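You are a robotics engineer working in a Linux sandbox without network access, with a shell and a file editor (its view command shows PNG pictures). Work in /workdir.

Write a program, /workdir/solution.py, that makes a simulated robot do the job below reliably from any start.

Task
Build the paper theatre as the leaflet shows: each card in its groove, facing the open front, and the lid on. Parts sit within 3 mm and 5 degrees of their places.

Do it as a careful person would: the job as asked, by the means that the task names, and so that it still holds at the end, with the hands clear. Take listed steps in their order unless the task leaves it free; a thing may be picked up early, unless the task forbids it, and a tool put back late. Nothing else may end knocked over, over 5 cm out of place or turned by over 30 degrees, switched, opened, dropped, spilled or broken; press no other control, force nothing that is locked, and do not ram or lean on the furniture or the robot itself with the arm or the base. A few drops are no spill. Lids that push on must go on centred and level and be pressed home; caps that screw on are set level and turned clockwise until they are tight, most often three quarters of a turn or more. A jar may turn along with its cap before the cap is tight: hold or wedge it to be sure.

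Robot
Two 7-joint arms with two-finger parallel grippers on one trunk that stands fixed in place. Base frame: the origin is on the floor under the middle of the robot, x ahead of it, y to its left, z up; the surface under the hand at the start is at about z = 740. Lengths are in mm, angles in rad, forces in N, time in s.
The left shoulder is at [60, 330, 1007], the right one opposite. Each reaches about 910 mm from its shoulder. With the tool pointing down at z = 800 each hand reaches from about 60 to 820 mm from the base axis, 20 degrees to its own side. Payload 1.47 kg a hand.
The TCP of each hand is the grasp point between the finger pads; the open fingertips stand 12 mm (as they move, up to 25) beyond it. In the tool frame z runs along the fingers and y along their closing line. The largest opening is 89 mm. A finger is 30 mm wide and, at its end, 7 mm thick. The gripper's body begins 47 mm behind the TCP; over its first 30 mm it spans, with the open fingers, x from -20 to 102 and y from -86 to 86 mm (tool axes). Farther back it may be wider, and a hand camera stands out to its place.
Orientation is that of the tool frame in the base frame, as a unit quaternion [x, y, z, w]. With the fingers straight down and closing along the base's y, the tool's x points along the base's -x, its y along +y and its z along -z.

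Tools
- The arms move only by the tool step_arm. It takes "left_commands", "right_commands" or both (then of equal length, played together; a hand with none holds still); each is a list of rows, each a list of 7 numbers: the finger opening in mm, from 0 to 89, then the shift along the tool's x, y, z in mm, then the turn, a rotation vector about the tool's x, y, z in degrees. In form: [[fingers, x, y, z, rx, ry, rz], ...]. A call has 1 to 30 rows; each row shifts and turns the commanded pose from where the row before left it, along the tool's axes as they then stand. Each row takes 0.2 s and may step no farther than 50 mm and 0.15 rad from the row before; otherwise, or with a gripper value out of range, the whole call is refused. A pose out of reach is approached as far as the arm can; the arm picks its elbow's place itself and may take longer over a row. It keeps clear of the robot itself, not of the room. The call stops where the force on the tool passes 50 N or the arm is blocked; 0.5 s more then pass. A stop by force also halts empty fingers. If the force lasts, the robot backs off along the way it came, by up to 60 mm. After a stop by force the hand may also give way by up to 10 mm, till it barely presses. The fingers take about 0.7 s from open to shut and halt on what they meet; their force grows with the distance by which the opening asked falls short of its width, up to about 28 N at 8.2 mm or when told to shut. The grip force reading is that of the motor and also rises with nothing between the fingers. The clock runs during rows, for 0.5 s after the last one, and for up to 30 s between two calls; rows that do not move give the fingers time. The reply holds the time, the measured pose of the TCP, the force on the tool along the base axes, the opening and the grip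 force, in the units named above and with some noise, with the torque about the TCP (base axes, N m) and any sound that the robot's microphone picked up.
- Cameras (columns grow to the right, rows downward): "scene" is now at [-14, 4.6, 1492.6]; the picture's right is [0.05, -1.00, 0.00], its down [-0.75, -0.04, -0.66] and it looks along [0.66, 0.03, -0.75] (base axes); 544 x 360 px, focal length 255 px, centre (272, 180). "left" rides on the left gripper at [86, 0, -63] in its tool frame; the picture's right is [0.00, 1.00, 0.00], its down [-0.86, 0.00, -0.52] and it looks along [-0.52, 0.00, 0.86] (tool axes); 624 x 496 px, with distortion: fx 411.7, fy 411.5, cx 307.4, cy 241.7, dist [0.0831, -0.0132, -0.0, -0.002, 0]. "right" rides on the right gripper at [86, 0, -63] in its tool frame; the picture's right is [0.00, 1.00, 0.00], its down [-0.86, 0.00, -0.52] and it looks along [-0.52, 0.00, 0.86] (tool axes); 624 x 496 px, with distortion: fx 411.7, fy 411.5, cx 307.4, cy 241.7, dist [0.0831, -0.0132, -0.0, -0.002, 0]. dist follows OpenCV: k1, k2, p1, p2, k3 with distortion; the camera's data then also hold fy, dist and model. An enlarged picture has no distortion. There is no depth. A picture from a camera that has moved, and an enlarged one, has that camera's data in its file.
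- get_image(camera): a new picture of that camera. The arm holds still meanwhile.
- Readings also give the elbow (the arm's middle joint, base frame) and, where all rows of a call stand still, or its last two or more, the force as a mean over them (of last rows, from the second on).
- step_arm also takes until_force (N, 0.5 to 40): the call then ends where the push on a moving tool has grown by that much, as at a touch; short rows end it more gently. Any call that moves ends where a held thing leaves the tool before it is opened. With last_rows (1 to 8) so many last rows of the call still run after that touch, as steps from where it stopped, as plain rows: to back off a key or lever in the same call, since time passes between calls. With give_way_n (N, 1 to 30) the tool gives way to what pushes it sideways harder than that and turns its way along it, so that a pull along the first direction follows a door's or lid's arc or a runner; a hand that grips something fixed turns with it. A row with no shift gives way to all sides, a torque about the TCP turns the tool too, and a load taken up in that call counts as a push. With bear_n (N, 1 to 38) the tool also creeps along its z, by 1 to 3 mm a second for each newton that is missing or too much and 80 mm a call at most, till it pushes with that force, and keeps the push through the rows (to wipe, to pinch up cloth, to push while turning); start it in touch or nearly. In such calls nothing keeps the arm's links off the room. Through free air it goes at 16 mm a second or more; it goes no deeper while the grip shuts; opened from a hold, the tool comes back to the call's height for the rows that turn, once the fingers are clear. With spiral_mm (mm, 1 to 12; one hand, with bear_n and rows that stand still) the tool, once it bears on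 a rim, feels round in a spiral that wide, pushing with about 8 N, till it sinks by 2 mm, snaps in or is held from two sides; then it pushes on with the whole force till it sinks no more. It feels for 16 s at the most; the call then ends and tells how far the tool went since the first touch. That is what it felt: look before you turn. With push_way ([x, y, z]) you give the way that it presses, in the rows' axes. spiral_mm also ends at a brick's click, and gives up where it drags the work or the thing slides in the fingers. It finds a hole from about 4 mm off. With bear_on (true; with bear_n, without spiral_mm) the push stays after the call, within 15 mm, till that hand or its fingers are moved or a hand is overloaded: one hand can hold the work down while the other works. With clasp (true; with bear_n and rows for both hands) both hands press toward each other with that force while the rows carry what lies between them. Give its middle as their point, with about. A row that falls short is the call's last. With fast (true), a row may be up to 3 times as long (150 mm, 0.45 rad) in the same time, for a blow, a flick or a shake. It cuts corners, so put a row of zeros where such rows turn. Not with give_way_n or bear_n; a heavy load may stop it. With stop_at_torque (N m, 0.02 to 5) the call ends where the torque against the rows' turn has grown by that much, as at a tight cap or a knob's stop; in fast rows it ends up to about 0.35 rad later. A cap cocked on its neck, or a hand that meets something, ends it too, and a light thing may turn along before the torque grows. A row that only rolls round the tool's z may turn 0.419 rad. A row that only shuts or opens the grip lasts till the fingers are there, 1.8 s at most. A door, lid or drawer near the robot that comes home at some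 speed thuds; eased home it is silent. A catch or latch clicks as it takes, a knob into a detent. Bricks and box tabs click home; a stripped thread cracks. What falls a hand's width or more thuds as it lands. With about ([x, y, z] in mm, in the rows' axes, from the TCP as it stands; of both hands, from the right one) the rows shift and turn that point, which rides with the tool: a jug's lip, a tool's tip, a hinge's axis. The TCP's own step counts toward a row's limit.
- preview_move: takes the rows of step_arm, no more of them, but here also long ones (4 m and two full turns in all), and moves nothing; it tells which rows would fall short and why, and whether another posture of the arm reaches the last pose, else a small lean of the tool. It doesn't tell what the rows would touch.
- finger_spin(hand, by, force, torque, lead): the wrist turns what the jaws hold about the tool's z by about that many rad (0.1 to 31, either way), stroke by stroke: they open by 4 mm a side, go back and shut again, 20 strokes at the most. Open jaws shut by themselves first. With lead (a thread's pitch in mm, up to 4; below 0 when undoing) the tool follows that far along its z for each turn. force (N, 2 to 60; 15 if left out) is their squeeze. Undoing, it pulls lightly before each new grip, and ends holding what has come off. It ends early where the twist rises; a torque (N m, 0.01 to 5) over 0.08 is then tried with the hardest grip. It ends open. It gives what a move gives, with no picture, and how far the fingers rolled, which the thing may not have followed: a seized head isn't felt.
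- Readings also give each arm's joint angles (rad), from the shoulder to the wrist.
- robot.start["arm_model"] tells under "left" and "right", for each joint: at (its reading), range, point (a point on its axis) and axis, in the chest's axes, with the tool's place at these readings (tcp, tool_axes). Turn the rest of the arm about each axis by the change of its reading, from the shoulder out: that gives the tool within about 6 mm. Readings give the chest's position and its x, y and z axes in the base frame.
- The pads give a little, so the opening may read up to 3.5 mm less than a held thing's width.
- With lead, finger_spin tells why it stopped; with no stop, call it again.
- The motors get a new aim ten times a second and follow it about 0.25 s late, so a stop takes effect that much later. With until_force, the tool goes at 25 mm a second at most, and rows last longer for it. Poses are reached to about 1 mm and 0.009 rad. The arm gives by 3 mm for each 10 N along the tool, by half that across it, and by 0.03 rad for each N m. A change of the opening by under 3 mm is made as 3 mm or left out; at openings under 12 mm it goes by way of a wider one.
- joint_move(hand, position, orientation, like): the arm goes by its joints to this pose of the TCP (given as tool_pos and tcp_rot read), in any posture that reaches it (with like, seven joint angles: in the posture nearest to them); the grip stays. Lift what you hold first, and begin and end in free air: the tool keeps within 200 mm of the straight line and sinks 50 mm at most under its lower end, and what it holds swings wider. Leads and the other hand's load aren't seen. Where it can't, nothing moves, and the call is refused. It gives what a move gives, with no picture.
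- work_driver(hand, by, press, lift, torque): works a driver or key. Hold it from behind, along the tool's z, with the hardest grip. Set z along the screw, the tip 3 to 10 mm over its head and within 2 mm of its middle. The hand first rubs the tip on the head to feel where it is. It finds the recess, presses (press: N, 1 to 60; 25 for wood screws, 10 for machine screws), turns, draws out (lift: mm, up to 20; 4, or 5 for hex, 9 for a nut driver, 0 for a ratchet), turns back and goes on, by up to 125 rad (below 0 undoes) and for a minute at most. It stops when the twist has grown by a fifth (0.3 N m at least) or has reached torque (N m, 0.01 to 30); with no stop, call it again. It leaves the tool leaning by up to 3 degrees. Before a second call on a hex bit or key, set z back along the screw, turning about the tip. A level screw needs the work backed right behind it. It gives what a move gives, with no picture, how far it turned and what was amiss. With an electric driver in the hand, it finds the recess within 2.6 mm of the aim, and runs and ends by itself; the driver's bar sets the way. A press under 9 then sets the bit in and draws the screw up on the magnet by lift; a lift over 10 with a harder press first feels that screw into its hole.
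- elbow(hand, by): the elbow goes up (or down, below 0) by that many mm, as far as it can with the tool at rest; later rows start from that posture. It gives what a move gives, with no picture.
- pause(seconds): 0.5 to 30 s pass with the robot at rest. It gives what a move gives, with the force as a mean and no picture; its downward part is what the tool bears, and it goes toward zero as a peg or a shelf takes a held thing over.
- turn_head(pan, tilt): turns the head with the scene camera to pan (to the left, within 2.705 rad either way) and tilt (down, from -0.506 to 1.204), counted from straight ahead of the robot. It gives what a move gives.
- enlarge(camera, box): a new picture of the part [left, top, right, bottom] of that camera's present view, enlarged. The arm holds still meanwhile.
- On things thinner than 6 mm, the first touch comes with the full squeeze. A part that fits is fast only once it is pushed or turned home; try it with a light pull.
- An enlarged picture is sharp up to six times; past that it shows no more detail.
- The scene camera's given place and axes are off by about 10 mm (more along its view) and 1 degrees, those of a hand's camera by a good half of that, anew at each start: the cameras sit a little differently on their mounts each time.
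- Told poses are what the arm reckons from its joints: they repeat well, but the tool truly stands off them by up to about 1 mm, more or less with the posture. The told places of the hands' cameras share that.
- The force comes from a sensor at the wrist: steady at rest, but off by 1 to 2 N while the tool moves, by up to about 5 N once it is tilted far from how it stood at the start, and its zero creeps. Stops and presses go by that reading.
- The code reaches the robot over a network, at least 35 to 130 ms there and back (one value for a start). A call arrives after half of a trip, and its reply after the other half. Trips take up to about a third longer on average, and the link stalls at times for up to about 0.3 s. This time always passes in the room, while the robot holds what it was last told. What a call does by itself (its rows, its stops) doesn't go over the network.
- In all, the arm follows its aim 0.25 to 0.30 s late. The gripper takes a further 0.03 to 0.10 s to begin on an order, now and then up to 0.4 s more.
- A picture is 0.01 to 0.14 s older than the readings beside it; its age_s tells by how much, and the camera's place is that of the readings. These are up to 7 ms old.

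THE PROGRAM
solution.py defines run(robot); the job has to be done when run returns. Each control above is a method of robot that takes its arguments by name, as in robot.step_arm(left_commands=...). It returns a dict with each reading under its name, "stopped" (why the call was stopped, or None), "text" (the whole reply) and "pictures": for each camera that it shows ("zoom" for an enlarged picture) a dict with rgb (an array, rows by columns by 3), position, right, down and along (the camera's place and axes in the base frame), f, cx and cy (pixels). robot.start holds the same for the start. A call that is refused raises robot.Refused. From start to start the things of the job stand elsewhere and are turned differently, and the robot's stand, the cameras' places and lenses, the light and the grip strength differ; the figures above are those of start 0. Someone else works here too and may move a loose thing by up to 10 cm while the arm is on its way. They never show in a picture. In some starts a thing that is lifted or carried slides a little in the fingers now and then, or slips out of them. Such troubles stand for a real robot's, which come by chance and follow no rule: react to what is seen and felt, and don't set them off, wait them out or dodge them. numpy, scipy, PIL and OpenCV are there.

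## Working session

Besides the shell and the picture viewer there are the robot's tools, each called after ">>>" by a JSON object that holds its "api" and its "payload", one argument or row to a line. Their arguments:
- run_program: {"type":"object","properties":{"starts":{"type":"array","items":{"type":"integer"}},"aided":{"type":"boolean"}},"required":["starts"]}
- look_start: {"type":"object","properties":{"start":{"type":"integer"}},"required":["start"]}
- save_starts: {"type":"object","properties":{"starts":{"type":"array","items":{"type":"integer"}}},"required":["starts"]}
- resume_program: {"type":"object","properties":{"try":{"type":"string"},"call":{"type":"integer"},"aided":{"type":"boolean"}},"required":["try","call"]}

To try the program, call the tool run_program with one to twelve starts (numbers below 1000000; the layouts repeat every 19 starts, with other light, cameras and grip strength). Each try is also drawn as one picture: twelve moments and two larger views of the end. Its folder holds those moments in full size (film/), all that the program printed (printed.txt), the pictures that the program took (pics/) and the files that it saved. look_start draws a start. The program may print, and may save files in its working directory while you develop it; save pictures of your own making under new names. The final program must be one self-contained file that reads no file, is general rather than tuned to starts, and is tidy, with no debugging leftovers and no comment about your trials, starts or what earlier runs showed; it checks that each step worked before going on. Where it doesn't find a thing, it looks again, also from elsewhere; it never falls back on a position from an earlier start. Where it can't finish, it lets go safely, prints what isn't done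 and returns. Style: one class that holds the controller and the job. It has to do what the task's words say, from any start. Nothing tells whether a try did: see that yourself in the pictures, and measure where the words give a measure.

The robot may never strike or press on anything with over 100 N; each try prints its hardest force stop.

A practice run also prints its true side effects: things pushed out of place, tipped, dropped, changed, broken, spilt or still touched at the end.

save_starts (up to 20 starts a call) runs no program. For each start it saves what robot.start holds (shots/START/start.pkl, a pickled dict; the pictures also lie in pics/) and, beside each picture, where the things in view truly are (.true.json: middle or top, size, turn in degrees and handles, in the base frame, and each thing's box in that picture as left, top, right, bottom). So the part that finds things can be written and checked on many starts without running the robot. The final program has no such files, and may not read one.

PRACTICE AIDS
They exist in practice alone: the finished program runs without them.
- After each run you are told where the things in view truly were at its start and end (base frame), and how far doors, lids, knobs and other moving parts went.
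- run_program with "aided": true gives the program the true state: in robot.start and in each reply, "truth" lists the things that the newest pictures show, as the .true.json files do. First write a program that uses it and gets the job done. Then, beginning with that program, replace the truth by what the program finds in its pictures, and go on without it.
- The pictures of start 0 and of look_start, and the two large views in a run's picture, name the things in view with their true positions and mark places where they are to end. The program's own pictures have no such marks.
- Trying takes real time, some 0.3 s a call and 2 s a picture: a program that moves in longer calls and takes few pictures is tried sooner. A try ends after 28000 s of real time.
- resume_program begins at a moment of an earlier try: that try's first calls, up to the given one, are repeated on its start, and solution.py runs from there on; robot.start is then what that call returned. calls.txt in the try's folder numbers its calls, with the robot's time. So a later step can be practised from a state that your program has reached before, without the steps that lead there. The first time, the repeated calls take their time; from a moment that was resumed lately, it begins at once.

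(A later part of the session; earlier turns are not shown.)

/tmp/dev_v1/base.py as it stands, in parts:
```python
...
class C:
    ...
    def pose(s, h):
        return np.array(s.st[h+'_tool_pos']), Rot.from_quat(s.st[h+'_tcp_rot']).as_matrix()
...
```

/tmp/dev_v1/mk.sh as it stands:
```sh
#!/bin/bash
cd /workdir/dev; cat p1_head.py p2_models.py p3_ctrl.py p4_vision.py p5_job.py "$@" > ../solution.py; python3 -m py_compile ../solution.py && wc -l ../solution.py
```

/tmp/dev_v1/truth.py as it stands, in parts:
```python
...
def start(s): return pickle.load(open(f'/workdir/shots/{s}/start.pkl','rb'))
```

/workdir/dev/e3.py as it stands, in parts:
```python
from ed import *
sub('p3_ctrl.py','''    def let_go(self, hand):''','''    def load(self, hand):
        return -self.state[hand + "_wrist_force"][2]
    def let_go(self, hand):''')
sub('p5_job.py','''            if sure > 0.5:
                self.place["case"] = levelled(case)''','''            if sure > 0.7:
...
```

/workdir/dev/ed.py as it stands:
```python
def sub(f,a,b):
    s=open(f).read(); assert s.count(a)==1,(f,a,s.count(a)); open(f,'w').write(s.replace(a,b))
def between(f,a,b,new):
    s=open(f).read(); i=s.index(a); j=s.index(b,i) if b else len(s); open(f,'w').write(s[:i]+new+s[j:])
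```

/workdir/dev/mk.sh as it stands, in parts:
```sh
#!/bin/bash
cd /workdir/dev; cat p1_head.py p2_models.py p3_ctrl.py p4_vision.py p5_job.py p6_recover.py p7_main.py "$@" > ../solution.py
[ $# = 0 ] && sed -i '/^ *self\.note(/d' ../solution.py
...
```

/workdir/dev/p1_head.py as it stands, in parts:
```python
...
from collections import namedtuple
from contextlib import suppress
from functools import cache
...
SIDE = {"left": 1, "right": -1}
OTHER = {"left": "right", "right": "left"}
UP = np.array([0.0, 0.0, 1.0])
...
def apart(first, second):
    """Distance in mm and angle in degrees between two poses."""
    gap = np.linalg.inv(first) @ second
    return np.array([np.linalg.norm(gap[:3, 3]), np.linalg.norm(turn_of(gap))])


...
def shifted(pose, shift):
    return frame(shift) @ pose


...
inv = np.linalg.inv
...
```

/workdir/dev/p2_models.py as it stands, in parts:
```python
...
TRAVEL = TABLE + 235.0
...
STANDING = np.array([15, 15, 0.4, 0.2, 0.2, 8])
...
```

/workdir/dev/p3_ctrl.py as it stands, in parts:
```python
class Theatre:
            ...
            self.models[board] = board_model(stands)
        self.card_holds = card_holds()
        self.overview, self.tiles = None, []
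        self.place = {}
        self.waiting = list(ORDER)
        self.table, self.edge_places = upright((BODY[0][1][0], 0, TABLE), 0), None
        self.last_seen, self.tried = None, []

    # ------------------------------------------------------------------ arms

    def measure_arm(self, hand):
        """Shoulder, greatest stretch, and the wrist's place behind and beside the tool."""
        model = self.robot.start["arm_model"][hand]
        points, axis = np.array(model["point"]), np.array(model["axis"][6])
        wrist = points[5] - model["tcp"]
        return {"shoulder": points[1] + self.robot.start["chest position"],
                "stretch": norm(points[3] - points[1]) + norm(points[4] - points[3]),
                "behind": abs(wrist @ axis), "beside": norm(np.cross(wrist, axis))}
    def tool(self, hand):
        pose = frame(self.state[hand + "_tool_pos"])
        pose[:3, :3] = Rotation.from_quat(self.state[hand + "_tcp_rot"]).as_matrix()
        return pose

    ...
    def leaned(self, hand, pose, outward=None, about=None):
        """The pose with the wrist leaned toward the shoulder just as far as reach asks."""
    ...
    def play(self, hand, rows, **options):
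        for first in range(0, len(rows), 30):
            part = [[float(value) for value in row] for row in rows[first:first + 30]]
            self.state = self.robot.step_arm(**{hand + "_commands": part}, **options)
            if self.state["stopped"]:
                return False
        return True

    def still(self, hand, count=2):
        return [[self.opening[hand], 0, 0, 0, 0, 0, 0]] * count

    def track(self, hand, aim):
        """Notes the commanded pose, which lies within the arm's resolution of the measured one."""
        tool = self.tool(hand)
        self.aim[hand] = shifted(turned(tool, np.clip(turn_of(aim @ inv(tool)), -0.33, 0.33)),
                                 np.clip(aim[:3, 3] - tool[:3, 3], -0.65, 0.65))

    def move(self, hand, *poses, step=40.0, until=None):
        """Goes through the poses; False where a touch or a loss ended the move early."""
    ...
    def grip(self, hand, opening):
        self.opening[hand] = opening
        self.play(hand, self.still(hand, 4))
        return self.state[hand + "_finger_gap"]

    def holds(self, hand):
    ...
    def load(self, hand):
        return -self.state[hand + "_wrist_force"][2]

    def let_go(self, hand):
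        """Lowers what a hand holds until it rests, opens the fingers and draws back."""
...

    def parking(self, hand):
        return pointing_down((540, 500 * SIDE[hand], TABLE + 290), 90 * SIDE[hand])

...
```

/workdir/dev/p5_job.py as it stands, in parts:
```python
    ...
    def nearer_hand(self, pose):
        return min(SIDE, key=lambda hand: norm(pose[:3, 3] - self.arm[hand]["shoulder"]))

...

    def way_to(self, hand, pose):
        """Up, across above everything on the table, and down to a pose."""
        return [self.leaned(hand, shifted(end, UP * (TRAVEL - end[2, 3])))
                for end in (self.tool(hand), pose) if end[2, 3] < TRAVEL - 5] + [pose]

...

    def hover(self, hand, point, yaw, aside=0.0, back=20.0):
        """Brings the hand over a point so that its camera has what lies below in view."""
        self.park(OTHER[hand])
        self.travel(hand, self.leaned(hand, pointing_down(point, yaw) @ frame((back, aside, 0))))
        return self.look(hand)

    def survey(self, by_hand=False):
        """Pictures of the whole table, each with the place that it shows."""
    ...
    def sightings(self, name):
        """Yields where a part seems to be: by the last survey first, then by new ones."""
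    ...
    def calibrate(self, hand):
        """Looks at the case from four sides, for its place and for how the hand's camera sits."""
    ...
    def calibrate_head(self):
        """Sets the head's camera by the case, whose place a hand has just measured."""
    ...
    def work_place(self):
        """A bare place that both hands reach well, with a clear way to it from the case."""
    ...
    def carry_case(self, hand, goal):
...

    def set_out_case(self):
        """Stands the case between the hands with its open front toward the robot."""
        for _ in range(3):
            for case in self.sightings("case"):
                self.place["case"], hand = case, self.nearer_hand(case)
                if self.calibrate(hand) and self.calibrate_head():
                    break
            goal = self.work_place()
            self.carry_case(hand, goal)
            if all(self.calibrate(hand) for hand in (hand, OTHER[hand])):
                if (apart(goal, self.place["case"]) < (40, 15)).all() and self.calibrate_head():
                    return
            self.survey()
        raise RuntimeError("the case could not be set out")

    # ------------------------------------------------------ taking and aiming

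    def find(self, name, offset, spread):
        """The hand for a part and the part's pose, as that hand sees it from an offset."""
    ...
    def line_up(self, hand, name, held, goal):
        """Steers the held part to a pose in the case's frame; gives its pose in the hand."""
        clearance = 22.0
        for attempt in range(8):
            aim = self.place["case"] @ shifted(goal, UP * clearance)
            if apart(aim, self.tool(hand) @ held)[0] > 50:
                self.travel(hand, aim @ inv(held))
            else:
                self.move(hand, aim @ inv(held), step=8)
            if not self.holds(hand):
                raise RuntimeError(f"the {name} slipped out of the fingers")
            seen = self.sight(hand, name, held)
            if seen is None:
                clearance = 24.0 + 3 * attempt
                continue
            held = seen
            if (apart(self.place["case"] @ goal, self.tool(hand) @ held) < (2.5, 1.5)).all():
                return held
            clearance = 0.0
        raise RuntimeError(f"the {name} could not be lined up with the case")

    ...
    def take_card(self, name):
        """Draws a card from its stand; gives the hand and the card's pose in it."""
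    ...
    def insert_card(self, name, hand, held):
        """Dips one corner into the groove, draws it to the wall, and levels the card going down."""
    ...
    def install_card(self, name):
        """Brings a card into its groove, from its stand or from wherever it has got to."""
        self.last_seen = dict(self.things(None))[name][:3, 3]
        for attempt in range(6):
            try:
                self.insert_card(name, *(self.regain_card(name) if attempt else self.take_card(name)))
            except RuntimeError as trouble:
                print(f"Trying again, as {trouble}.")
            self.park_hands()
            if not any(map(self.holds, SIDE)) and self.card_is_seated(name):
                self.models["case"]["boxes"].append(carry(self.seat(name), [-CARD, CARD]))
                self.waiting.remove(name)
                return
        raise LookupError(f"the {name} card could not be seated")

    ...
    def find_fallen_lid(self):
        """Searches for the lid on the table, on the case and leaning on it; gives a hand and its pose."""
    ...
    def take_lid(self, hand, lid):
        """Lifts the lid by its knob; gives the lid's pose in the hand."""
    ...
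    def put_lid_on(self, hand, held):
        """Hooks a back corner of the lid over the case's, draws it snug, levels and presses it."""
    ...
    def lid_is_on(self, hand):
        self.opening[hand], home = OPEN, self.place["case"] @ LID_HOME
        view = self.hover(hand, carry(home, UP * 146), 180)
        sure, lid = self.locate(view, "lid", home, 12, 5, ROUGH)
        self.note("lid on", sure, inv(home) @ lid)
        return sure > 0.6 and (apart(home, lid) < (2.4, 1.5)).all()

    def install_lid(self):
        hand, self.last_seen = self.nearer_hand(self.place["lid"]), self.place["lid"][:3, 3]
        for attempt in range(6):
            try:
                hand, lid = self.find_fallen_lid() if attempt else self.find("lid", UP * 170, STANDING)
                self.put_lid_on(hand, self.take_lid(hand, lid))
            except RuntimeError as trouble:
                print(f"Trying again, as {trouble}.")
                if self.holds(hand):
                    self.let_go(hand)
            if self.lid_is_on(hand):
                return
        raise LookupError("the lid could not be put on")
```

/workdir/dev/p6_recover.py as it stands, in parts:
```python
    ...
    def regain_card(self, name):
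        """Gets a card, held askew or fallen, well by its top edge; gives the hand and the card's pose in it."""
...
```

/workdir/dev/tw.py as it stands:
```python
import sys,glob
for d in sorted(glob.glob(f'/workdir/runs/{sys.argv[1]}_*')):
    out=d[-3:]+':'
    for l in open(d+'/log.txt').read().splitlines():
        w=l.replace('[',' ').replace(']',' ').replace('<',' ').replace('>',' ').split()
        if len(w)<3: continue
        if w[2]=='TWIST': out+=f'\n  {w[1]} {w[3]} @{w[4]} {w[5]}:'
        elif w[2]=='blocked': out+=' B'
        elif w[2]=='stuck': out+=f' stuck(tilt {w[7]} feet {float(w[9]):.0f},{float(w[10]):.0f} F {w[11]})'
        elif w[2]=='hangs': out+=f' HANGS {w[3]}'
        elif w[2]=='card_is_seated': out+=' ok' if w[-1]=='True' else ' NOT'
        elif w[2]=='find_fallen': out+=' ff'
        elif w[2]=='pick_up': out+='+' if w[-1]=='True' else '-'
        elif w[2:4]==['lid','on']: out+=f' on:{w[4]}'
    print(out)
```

>>> {"api": "run_program", "payload": {
  "starts": [330,331,332,333,334]
}}

```text
start 330: the program ran to its end; ended at 628 s after 354 calls; force stops 0; side effects: none; picture: runs/066_start330/film.png
truly, at the start (base frame, mm): theatre case middle [649.0, 111.0, 791.0], turned -41.0 degrees; sky card middle [712.0, -306.0, 791.0], turned -101.0 degrees; mountain card middle [615.0, 307.0, 791.0], turned -91.0 degrees; pine card middle [698.0, 445.0, 791.0], turned -91.0 degrees; cottage card middle [618.0, -292.0, 791.0], turned -101.0 degrees; orchard card middle [543.0, 448.0, 791.0], turned -91.0 degrees; fence card middle [690.0, -164.0, 791.0], turned -101.0 degrees; arch card middle [773.0, 304.0, 791.0], turned -91.0 degrees; theatre lid middle [547.0, -146.0, 763.0], turned -101.0 degrees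; paper theatre parts board middle [658.0, 376.0, 749.0], turned -91.0 degrees
truly, at the end (base frame, mm): theatre case middle [437.0, 15.0, 791.0], turned -87.0 degrees; sky card middle [478.0, 17.0, 797.0], turned -87.0 degrees; mountain card middle [464.0, 17.0, 797.0], turned -87.0 degrees; pine card middle [448.0, 16.0, 797.0], turned -87.0 degrees; cottage card middle [434.0, 15.0, 797.0], turned -87.0 degrees; orchard card middle [419.0, 14.0, 797.0], turned -87.0 degrees; fence card middle [404.0, 14.0, 797.0], turned -87.0 degrees; arch card middle [389.0, 13.0, 797.0], turned -87.0 degrees; theatre lid middle [436.0, 15.0, 852.0], turned -87.0 degrees; paper theatre parts board middle [658.0, 376.0, 749.0], turned -91.0 degrees; paper theatre parts board middle [615.0, -217.0, 749.0], turned -101.0 degrees
Trying again, as the fence slipped out of the fingers.
Trying again, as the lid was missed.
The theatre is built.

start 331: the program ran to its end; ended at 525 s after 297 calls; force stops 0; side effects: none; picture: runs/066_start331/film.png
truly, at the start (base frame, mm): theatre case middle [589.0, 114.0, 791.0], turned -29.0 degrees; sky card middle [700.0, -297.0, 791.0], turned -97.0 degrees; mountain card middle [560.0, 286.0, 791.0], turned -88.0 degrees; pine card middle [634.0, 429.0, 791.0], turned -88.0 degrees; cottage card middle [605.0, -289.0, 791.0], turned -97.0 degrees; orchard card middle [480.0, 423.0, 791.0], turned -88.0 degrees; fence card middle [668.0, -156.0, 791.0], turned -97.0 degrees; arch card middle [718.0, 292.0, 791.0], turned -88.0 degrees; theatre lid middle [524.0, -148.0, 763.0], turned -97.0 degrees; paper theatre parts board middle [596.0, -213.0, 749.0], turned -97.0 degrees
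truly, at the end (base frame, mm): theatre case middle [447.0, 43.0, 791.0], turned -88.0 degrees; sky card middle [489.0, 45.0, 797.0], turned -89.0 degrees; mountain card middle [474.0, 44.0, 797.0], turned -89.0 degrees; pine card middle [459.0, 43.0, 797.0], turned -88.0 degrees; cottage card middle [444.0, 43.0, 797.0], turned -88.0 degrees; orchard card middle [429.0, 43.0, 797.0], turned -89.0 degrees; fence card middle [413.0, 43.0, 797.0], turned -88.0 degrees; arch card middle [398.0, 42.0, 797.0], turned -88.0 degrees; theatre lid middle [447.0, 44.0, 852.0], turned -88.0 degrees; paper theatre parts board middle [599.0, 357.0, 749.0], turned -88.0 degrees; paper theatre parts board middle [596.0, -213.0, 749.0], turned -97.0 degrees
The theatre is built.

start 332: the program ran to its end; ended at 555 s after 301 calls; force stops 0; side effects: none; picture: runs/066_start332/film.png
truly, at the start (base frame, mm): theatre case middle [650.0, 60.0, 791.0], turned 3.0 degrees; sky card middle [702.0, -240.0, 791.0], turned -68.0 degrees; mountain card middle [561.0, 268.0, 791.0], turned -80.0 degrees; pine card middle [615.0, 419.0, 791.0], turned -80.0 degrees; cottage card middle [616.0, -280.0, 791.0], turned -68.0 degrees; orchard card middle [463.0, 392.0, 791.0], turned -80.0 degrees; fence card middle [606.0, -133.0, 791.0], turned -68.0 degrees; arch card middle [717.0, 295.0, 791.0], turned -80.0 degrees; theatre lid middle [468.0, -212.0, 763.0], turned -64.0 degrees; paper theatre parts board middle [571.0, -217.0, 749.0], turned -68.0 degrees; paper theatre parts board middle [589.0, 344.0, 749.0], turned -80.0 degrees
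truly, at the end (base frame, mm): theatre case middle [442.0, 23.0, 791.0], turned -90.0 degrees; sky card middle [485.0, 23.0, 797.0], turned -90.0 degrees; mountain card middle [469.0, 23.0, 797.0], turned -90.0 degrees; pine card middle [454.0, 23.0, 797.0], turned -90.0 degrees; cottage card middle [440.0, 23.0, 797.0], turned -90.0 degrees; orchard card middle [424.0, 22.0, 797.0], turned -90.0 degrees; fence card middle [410.0, 23.0, 797.0], turned -90.0 degrees; arch card middle [395.0, 23.0, 797.0], turned -90.0 degrees; theatre lid middle [442.0, 23.0, 852.0], turned -90.0 degrees; paper theatre parts board middle [589.0, 344.0, 749.0], turned -80.0 degrees; paper theatre parts board middle [571.0, -217.0, 749.0], turned -68.0 degrees
The theatre is built.

start 333: the program ran to its end; ended at 529 s after 300 calls; force stops 0; side effects: none; picture: runs/066_start333/film.png
truly, at the start (base frame, mm): theatre case middle [688.0, 86.0, 791.0], turned 98.0 degrees; sky card middle [729.0, -320.0, 791.0], turned -93.0 degrees; mountain card middle [607.0, 260.0, 791.0], turned -88.0 degrees; pine card middle [682.0, 402.0, 791.0], turned -88.0 degrees; cottage card middle [634.0, -321.0, 791.0], turned -93.0 degrees; orchard card middle [527.0, 397.0, 791.0], turned -88.0 degrees; fence card middle [686.0, -183.0, 791.0], turned -93.0 degrees; arch card middle [765.0, 265.0, 791.0], turned -88.0 degrees; theatre lid middle [522.0, -187.0, 763.0], turned -66.0 degrees; paper theatre parts board middle [619.0, -245.0, 749.0], turned -93.0 degrees; paper theatre parts board middle [646.0, 331.0, 749.0], turned -88.0 degrees
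truly, at the end (base frame, mm): theatre case middle [450.0, 25.0, 791.0], turned -89.0 degrees; sky card middle [493.0, 26.0, 797.0], turned -89.0 degrees; mountain card middle [478.0, 26.0, 797.0], turned -89.0 degrees; pine card middle [462.0, 25.0, 797.0], turned -89.0 degrees; cottage card middle [447.0, 24.0, 797.0], turned -89.0 degrees; orchard card middle [432.0, 24.0, 797.0], turned -89.0 degrees; fence card middle [417.0, 25.0, 797.0], turned -89.0 degrees; arch card middle [402.0, 24.0, 797.0], turned -90.0 degrees; theatre lid middle [450.0, 25.0, 852.0], turned -89.0 degrees; paper theatre parts board middle [646.0, 331.0, 749.0], turned -88.0 degrees; paper theatre parts board middle [619.0, -245.0, 749.0], turned -93.0 degrees
Given up, as the right arm fell short of its aim. Not in place: lid.

start 334: the program ran to its end; ended at 576 s after 305 calls; force stops 0; side effects: none; picture: runs/066_start334/film.png
truly, at the start (base frame, mm): theatre case middle [579.0, 79.0, 791.0], turned -93.0 degrees; sky card middle [722.0, -256.0, 791.0], turned -90.0 degrees; mountain card middle [561.0, 280.0, 791.0], turned -85.0 degrees; pine card middle [628.0, 426.0, 791.0], turned -85.0 degrees; cottage card middle [627.0, -260.0, 791.0], turned -90.0 degrees; orchard card middle [474.0, 413.0, 791.0], turned -85.0 degrees; fence card middle [672.0, -121.0, 791.0], turned -90.0 degrees; arch card middle [718.0, 294.0, 791.0], turned -85.0 degrees; theatre lid middle [529.0, -130.0, 763.0], turned -90.0 degrees; paper theatre parts board middle [608.0, -185.0, 749.0], turned -90.0 degrees; paper theatre parts board middle [596.0, 353.0, 749.0], turned -85.0 degrees
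truly, at the end (base frame, mm): theatre case middle [449.0, 45.0, 791.0], turned -91.0 degrees; sky card middle [491.0, 44.0, 797.0], turned -91.0 degrees; mountain card middle [476.0, 44.0, 797.0], turned -91.0 degrees; pine card middle [461.0, 44.0, 797.0], turned -91.0 degrees; cottage card middle [446.0, 45.0, 797.0], turned -91.0 degrees; orchard card middle [431.0, 46.0, 797.0], turned -91.0 degrees; fence card middle [416.0, 46.0, 797.0], turned -92.0 degrees; arch card middle [402.0, 46.0, 797.0], turned -91.0 degrees; theatre lid middle [450.0, 45.0, 852.0], turned -91.0 degrees; paper theatre parts board middle [596.0, 353.0, 749.0], turned -85.0 degrees; paper theatre parts board middle [608.0, -185.0, 749.0], turned -90.0 degrees
The theatre is built.
```

```bash
cd /workdir/dev; python3 tw.py 066
```

```text
330:
  #63 sky @0 4.74: B stuck(tilt -0.75 feet -2,-0 F -0.80) ok
  #94 mountain @1 4.37: B stuck(tilt 11.92 feet 6,-19 F 0.10) ok
  #126 pine @2 -5.09: B stuck(tilt -4.66 feet -25,-15 F 2.30) ok
  #159 cottage @2 3.79: B stuck(tilt -2.62 feet -34,-29 F 2.00) ok
  #192 orchard @0 4.57: B stuck(tilt 8.49 feet 2,-15 F 0.00) ok NOT ff+
  #264 fence @0 5.45: B stuck(tilt 7.84 feet 1,-16 F -3.40) ok
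  #296 arch @2 -4.46: B stuck(tilt -3.50 feet -28,-21 F 1.10) ok on:0.03
  #346 lid @2 5.01: on:1.00
331:
  #61 sky @2 -2.61: B stuck(tilt 1.87 feet -38,-42 F 2.10) ok
  #94 mountain @1 5.47: B stuck(tilt 8.27 feet 1,-16 F -2.20) ok
  #126 pine @2 4.96: B stuck(tilt 3.33 feet -22,-28 F 1.60) ok
  #159 cottage @2 -3.70: B stuck(tilt 3.09 feet -23,-30 F 2.00) ok
  #194 orchard @2 5.30: B stuck(tilt 4.54 feet -16,-25 F 2.10) ok
  #227 fence @0 3.32: B stuck(tilt 0.17 feet 0,0 F -0.50) ok
  #257 arch @2 -4.46: B stuck(tilt -3.74 feet -28,-20 F 1.20) ok
  #290 lid @2 5.08: on:1.00
332:
  #62 sky @2 -4.13: B stuck(tilt 3.50 feet -22,-29 F 2.50) ok
  #95 mountain @2 -3.68: B stuck(tilt -2.94 feet -30,-24 F 2.50) ok
  #128 pine @2 -5.25: B stuck(tilt -4.49 feet -25,-15 F 2.40) ok
  #161 cottage @2 3.21: B stuck(tilt -2.54 feet -34,-29 F 2.20) ok
  #194 orchard @2 5.08: B stuck(tilt 4.36 feet -17,-26 F 2.00) ok
  #227 fence @2 3.21: B stuck(tilt -2.73 feet -33,-27 F 2.10) ok
  #260 arch @2 3.70: B stuck(tilt 3.14 feet -23,-29 F 1.60) ok
  #293 lid @2 4.87: on:1.00
333:
  #64 sky @2 -3.98: B stuck(tilt 3.19 feet -25,-31 F 2.80) ok
  #97 mountain @2 -3.89: B stuck(tilt -3.54 feet -28,-20 F 2.10) ok
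  #130 pine @1 -3.16: B stuck(tilt -2.24 feet -35,-31 F 2.00) ok
  #163 cottage @2 -2.64: B stuck(tilt 2.13 feet -35,-39 F 0.00) ok
  #196 orchard @2 3.38: B stuck(tilt 2.24 feet -33,-37 F 2.20) ok
  #229 fence @0 2.69: B stuck(tilt 1.42 feet 1,-2 F -0.80) ok
  #261 arch @2 -5.51: B stuck(tilt -4.76 feet -24,-14 F 1.60) ok
  #294 lid @2 -5.85:
334:
  #85 sky @1 -2.97: B stuck(tilt 13.17 feet 1,-26 F -3.00) ok
  #117 mountain @1 -5.12: B stuck(tilt -1.20 feet -2,0 F -1.20) ok
  #148 pine @2 -3.65: B stuck(tilt -2.86 feet -29,-23 F 0.70) ok
  #181 cottage @2 -5.09: ok
  #199 orchard @0 -5.15: B stuck(tilt -1.55 feet -3,0 F -0.70) ok
  #230 fence @1 -3.44: B stuck(tilt 9.38 feet 5,-15 F 0.20) ok
  #264 arch @0 -3.12: B stuck(tilt -2.84 feet -33,-27 F 1.50) ok
  #297 lid @2 4.33: on:1.00
```

```bash
cd /workdir/dev; tail -8 ../runs/066_start333/log.txt | cut -c1-250; tail -9 ../runs/066_start333/calls.txt; grep -h "lid down" ../runs/066_*/log.txt ../runs/063_start5*/log.txt | cut -c1-100; python3 - <<'E'
import pickle,numpy as np
L=pickle.load(open('/workdir/runs/066_start333/views.pkl','rb'))
for l in L[-5:]:
    s=l['st']; print(s['t'],s['right_tool_pos'],s['right_tcp_rot'],s['right_joint angles'],s['right_elbow'])
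st=pickle.load(open('/workdir/shots/0/start.pkl','rb')); print(st['arm_model']['right']['range'])
E
```

```text
508.1 #291 sight lid [0.97 0.98] <2.02 3.24 148.88 -3.08 3.56 2.34> <-0.14 0.17 27.30 -112.96 -140.12 -0.49> <451.57 23.93 740.09 -0.08 -0.03 -89.40>
510.2 #294 locate view110:right lid -> [0.73 <455.51 21.00 866.53 -0.03 4.82 -89.59>]
510.2 #294 locate view109:scene case -> [0.96 <451.64 24.05 739.94 -0.06 -0.02 -89.27>]
510.2 #294 sight lid [0.96 0.98] <3.34 3.78 126.46 -3.00 3.14 -0.37> <-0.08 -0.03 27.04 112.84 140.09 0.56> <451.56 24.16 740.07 -0.09 0.01 -89.27>
510.2 #294 TWIST lid 2 -5.85
520.7 #297 lid down <-0.71 0.86 107.66 6.13 1.76 -0.24>
523.2 #298 grip right 50.00 -> 50.40
real 704
292 510.2 s step_arm
293 510.2 s enlarge
294 510.3 s get_image
295 513.1 s step_arm
296 516.7 s step_arm
297 520.7 s step_arm
298 523.2 s step_arm
299 525.4 s step_arm
300 529.2 s step_arm
620.1 #350 lid down <0.42 -1.58 107.35 -4.19 -2.73 -0.13>
516.5 #293 lid down <-0.56 0.20 106.85 -4.44 -2.52 -0.09>
546.1 #297 lid down <0.00 -2.33 107.20 -4.58 -1.19 0.20>
520.7 #297 lid down <-0.71 0.86 107.66 6.13 1.76 -0.24>
567.3 #301 lid down <-0.36 0.10 108.78 -3.64 -1.99 -0.13>
431.7 #212 lid down <-0.99 0.67 106.69 0.08 0.24 0.15>
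403.8 #193 lid down <-0.97 -0.12 106.88 -0.08 0.24 -0.05>
391.3 #193 lid down <-0.97 -0.01 107.55 0.05 0.33 -0.33>
398.2 #195 lid down <-0.11 1.00 107.48 0.14 0.01 -0.11>
400.2 #194 lid down <-0.73 0.73 107.22 0.05 0.19 0.11>
513.8 #243 lid down <-0.32 0.88 107.39 0.25 0.21 -0.06>
494.8 [543.7, -187.1, 928.8] [1.0, -0.001, -0.002, 0.0] [0.152, 0.155, 0.143, 1.967, -0.024, 1.025, 0.307] [154.1, -308.1, 1288.9]
508.1 [456.4, 20.8, 916.2] [0.99, 0.132, -0.022, -0.031] [0.386, 0.258, 0.339, 1.883, -0.009, 1.014, 0.452] [167.0, -267.9, 1277.9]
508.1 [456.4, 20.8, 916.2] [0.99, 0.132, -0.022, -0.031] [0.386, 0.258, 0.339, 1.883, -0.009, 1.014, 0.452] [167.0, -267.9, 1277.9]
510.2 [456.9, 19.6, 893.5] [0.993, 0.11, -0.021, -0.028] [0.394, 0.286, 0.326, 1.913, -0.024, 0.96, 0.503] [174.0, -264.3, 1274.1]
510.2 [456.9, 19.6, 893.5] [0.993, 0.11, -0.021, -0.028] [0.394, 0.286, 0.326, 1.913, -0.024, 0.96, 0.503] [174.0, -264.3, 1274.1]
[[-3.05433, 3.05433], [-2.02458, 2.05949], [-3.05433, 3.05433], [-0.05236, 3.15905], [-3.05433, 3.05433], [-1.65806, 3.10669], [-3.05433, 3.05433]]
```

```bash
cd /workdir/dev; cat > e4.py <<'E'
from ed import *
sub('p3_ctrl.py','''        self.play(hand, self.still(hand, 4))
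''','''        self.play(hand, self.still(hand, 4))
        self.track(hand, self.aim[hand])
''')
between('p5_job.py','    def way_to(self','    def hover(self','''    def way_to(self, hand, pose, height=TRAVEL):
        """Up, across above everything on the table, and down to a pose."""
        return [self.leaned(hand, shifted(end, UP * (height - end[2, 3])))
                for end in (self.tool(hand), pose) if end[2, 3] < height - 5] + [pose]

    def travel(self, hand, pose, height=TRAVEL):
        return self.move(hand, *self.way_to(hand, pose, height))

''')
sub('p5_job.py','''            aim = self.place["case"] @ shifted(goal, UP * clearance)
            if apart(aim, self.tool(hand) @ held)[0] > 50:
                self.travel(hand, aim @ inv(held))
            else:
                self.move(hand, aim @ inv(held), step=8)
''','''            aim = self.place["case"] @ shifted(goal, UP * clearance) @ inv(held)
            if apart(aim, self.tool(hand))[0] > 50:
                self.travel(hand, aim, height=aim[2, 3] + 4)
            else:
                self.move(hand, aim, step=8)
''')
between('p5_job.py','    def set_out_case(self):','    # ------------------------------------------------------ taking','''    def set_out_case(self):
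        """Stands the case between the hands with its open front toward the robot."""
        for _ in range(4):
            with self.trying():
                for case in self.sightings("case"):
                    self.place["case"], hand = case, self.nearer_hand(case)
                    if self.calibrate(hand) and self.calibrate_head():
                        break
                goal = self.work_place()
                self.carry_case(hand, goal)
                if (self.calibrate(hand) and (apart(goal, self.place["case"]) < (40, 15)).all()
                        and self.calibrate(OTHER[hand]) and self.calibrate_head()):
                    return
            self.empty_hands()
            self.survey()
        raise LookupError("the case could not be set out")

''')
sub('p5_job.py','''            try:
                self.insert_card(name, *(self.regain_card(name) if attempt else self.take_card(name)))
            except RuntimeError as trouble:
                print(f"Trying again, as {trouble}.")
''','''            with self.trying():
                self.insert_card(name, *(self.regain_card(name) if attempt else self.take_card(name)))
''')
between('p7_main.py' if 'def install_lid' in open('p7_main.py').read() else 'p5_job.py','    def install_lid(self):','        raise LookupError("the lid could not be put on")','''    def install_lid(self):
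        self.last_seen = self.place["lid"][:3, 3]
        for attempt in range(6):
            with self.trying():
                hand, lid = self.find_fallen_lid() if attempt else self.find("lid", UP * 170, STANDING)
                self.put_lid_on(hand, self.take_lid(hand, lid))
                if self.lid_is_on(hand):
                    return
            self.empty_hands()
''')
sub('p3_ctrl.py','''    def parking(self, hand):''','''    def empty_hands(self):
        for hand in filter(self.holds, SIDE):
            self.let_go(hand)

    def parking(self, hand):''')
sub('p3_ctrl.py','''    # ------------------------------------------------------------------ arms
''','''    @contextmanager
    def trying(self):
        """Ends a try at a step where it goes wrong in a way that another try may mend."""
        try:
            yield
        except RuntimeError as trouble:
            print(f"Trying again, as {trouble}.")

    # ------------------------------------------------------------------ arms
''')
sub('p1_head.py','from contextlib import suppress','from contextlib import contextmanager, suppress')
E
python3 e4.py; cat p7_main.py; grep -n "INJECT lid" ../runs/050_*/log.txt ../runs/036_*/log.txt | cut -c1-120; grep -h "sight lid" ../runs/050_start168/log.txt | head -2; for s in 168 175; do grep "seated arch" ../runs/050_start$s/log.txt -B1 | head -1 | cut -c1-150; done
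```

```text
    # ----------------------------------------------------------------- the job

    def get_ready(self):
        for hand in SIDE:
            self.unfold(hand)
        self.state = self.robot.turn_head(pan=0.1, tilt=0.85)
        self.overview = self.look("scene")
        self.survey()
        self.set_out_case()
        self.survey()
        self.note_places()

    def build(self):
        try:
            self.get_ready()
            for name in ORDER:
                self.install_card(name)
            self.install_lid()
            print("The theatre is built.")
        except Exception as trouble:
            print(f"Given up, as {trouble}. Not in place: {', '.join([*self.waiting, 'lid'])}.")
        for hand in SIDE:
            with suppress(RuntimeError, self.robot.Refused):
                if self.holds(hand):
                    self.let_go(hand)
                self.park(hand)


def run(robot):
    Theatre(robot).build()
../runs/050_start168/log.txt:233:711.6 #342 INJECT lid 7/12 [445.10 48.00 974.90]
../runs/050_start170/log.txt:199:587.0 #289 INJECT lid 1/12 [529.60 -165.10 941.00]
../runs/050_start171/log.txt:185:525.2 #259 INJECT lid 1/13 [537.00 -187.70 940.50]
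../runs/050_start172/log.txt:276:896.3 #398 INJECT lid 5/12 [463.60 -51.50 975.20]
../runs/050_start174/log.txt:192:550.0 #270 INJECT lid 6/12 [461.20 18.70 975.40]
../runs/050_start175/log.txt:267:836.0 #384 INJECT lid 8/13 [455.50 57.50 975.70]
../runs/036_start143/log.txt:191:530.1 #261 INJECT lid 10/14 [454.60 52.30 944.80]
691.6 #333 locate view110:scene case -> [0.95 <439.29 52.17 740.07 0.05 0.06 -90.40>]
408.9 #205 locate view71:scene case -> [0.96 <452.29 62.67 739.89 0.12 0.08 -90.33>]
```

```bash
cd /workdir/dev; ls; cat mk.sh; wc -l p*.py
```

```text
backup_v1.py
base.py
cases.py
casts.pkl
chk_053.png
chk_321.png
col.py
data.py
dbg2.py
debug.py
dims.py
e1.py
e2.py
e3.py
e4.py
e5.py
e6.py
e7.py
ed.py
fallen.pkl
final_053.py
h.py
inj.py
last.py
lay.png
lay.py
lay2.py
lg.sh
lib.py
m.png
m2.png
mg.py
mk.sh
mm.png
mm.py
mont.py
p1_head.py
p2_models.py
p2_v2.py
p2_v4.py
p3_ctrl.py
p4_vision.py
p5_job.py
p5_old.py
p6_old.py
p6_recover.py
p6_v2.py
p6_v3.py
p6_v4.py
p7_main.py
plot.py
raised.py
rs.sh
sm.sh
t1.py
t10.py
t11.py
t12.py
t13.py
t14.py
t15.py
t16.py
t17.py
t18.py
t19.py
t2.py
t20.py
t21.py
t22.py
t23.out
t23.py
t24.py
t25.py
t26.py
t27.py
t28.py
t3.py
t30.py
t31.py
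t32.py
t33.py
t4.py
t5.py
t6.py
t7.py
t8.py
t9.py
truth.py
tw.py
unused.py
v5
vis0.py
x1.py
x10.py
x11.py
x12.py
x13.py
x14.py
x15.py
x16.py
x17.py
x2.py
x3.py
x4.py
x5.py
x6.py
x7.py
x8.py
x9.py
#!/bin/bash
cd /workdir/dev; cat p1_head.py p2_models.py p3_ctrl.py p4_vision.py p5_job.py p6_recover.py p7_main.py "$@" > ../solution.py
[ $# = 0 ] && sed -i '/^ *self\.note(/d' ../solution.py
python3 -m py_compile ../solution.py && wc -l ../solution.py
    78 p1_head.py
   398 p2_models.py
   363 p2_v2.py
   392 p2_v4.py
   191 p3_ctrl.py
   162 p4_vision.py
   394 p5_job.py
   333 p5_old.py
   248 p6_old.py
   424 p6_recover.py
   381 p6_v2.py
   377 p6_v3.py
   388 p6_v4.py
    31 p7_main.py
    10 plot.py
  4170 total
```

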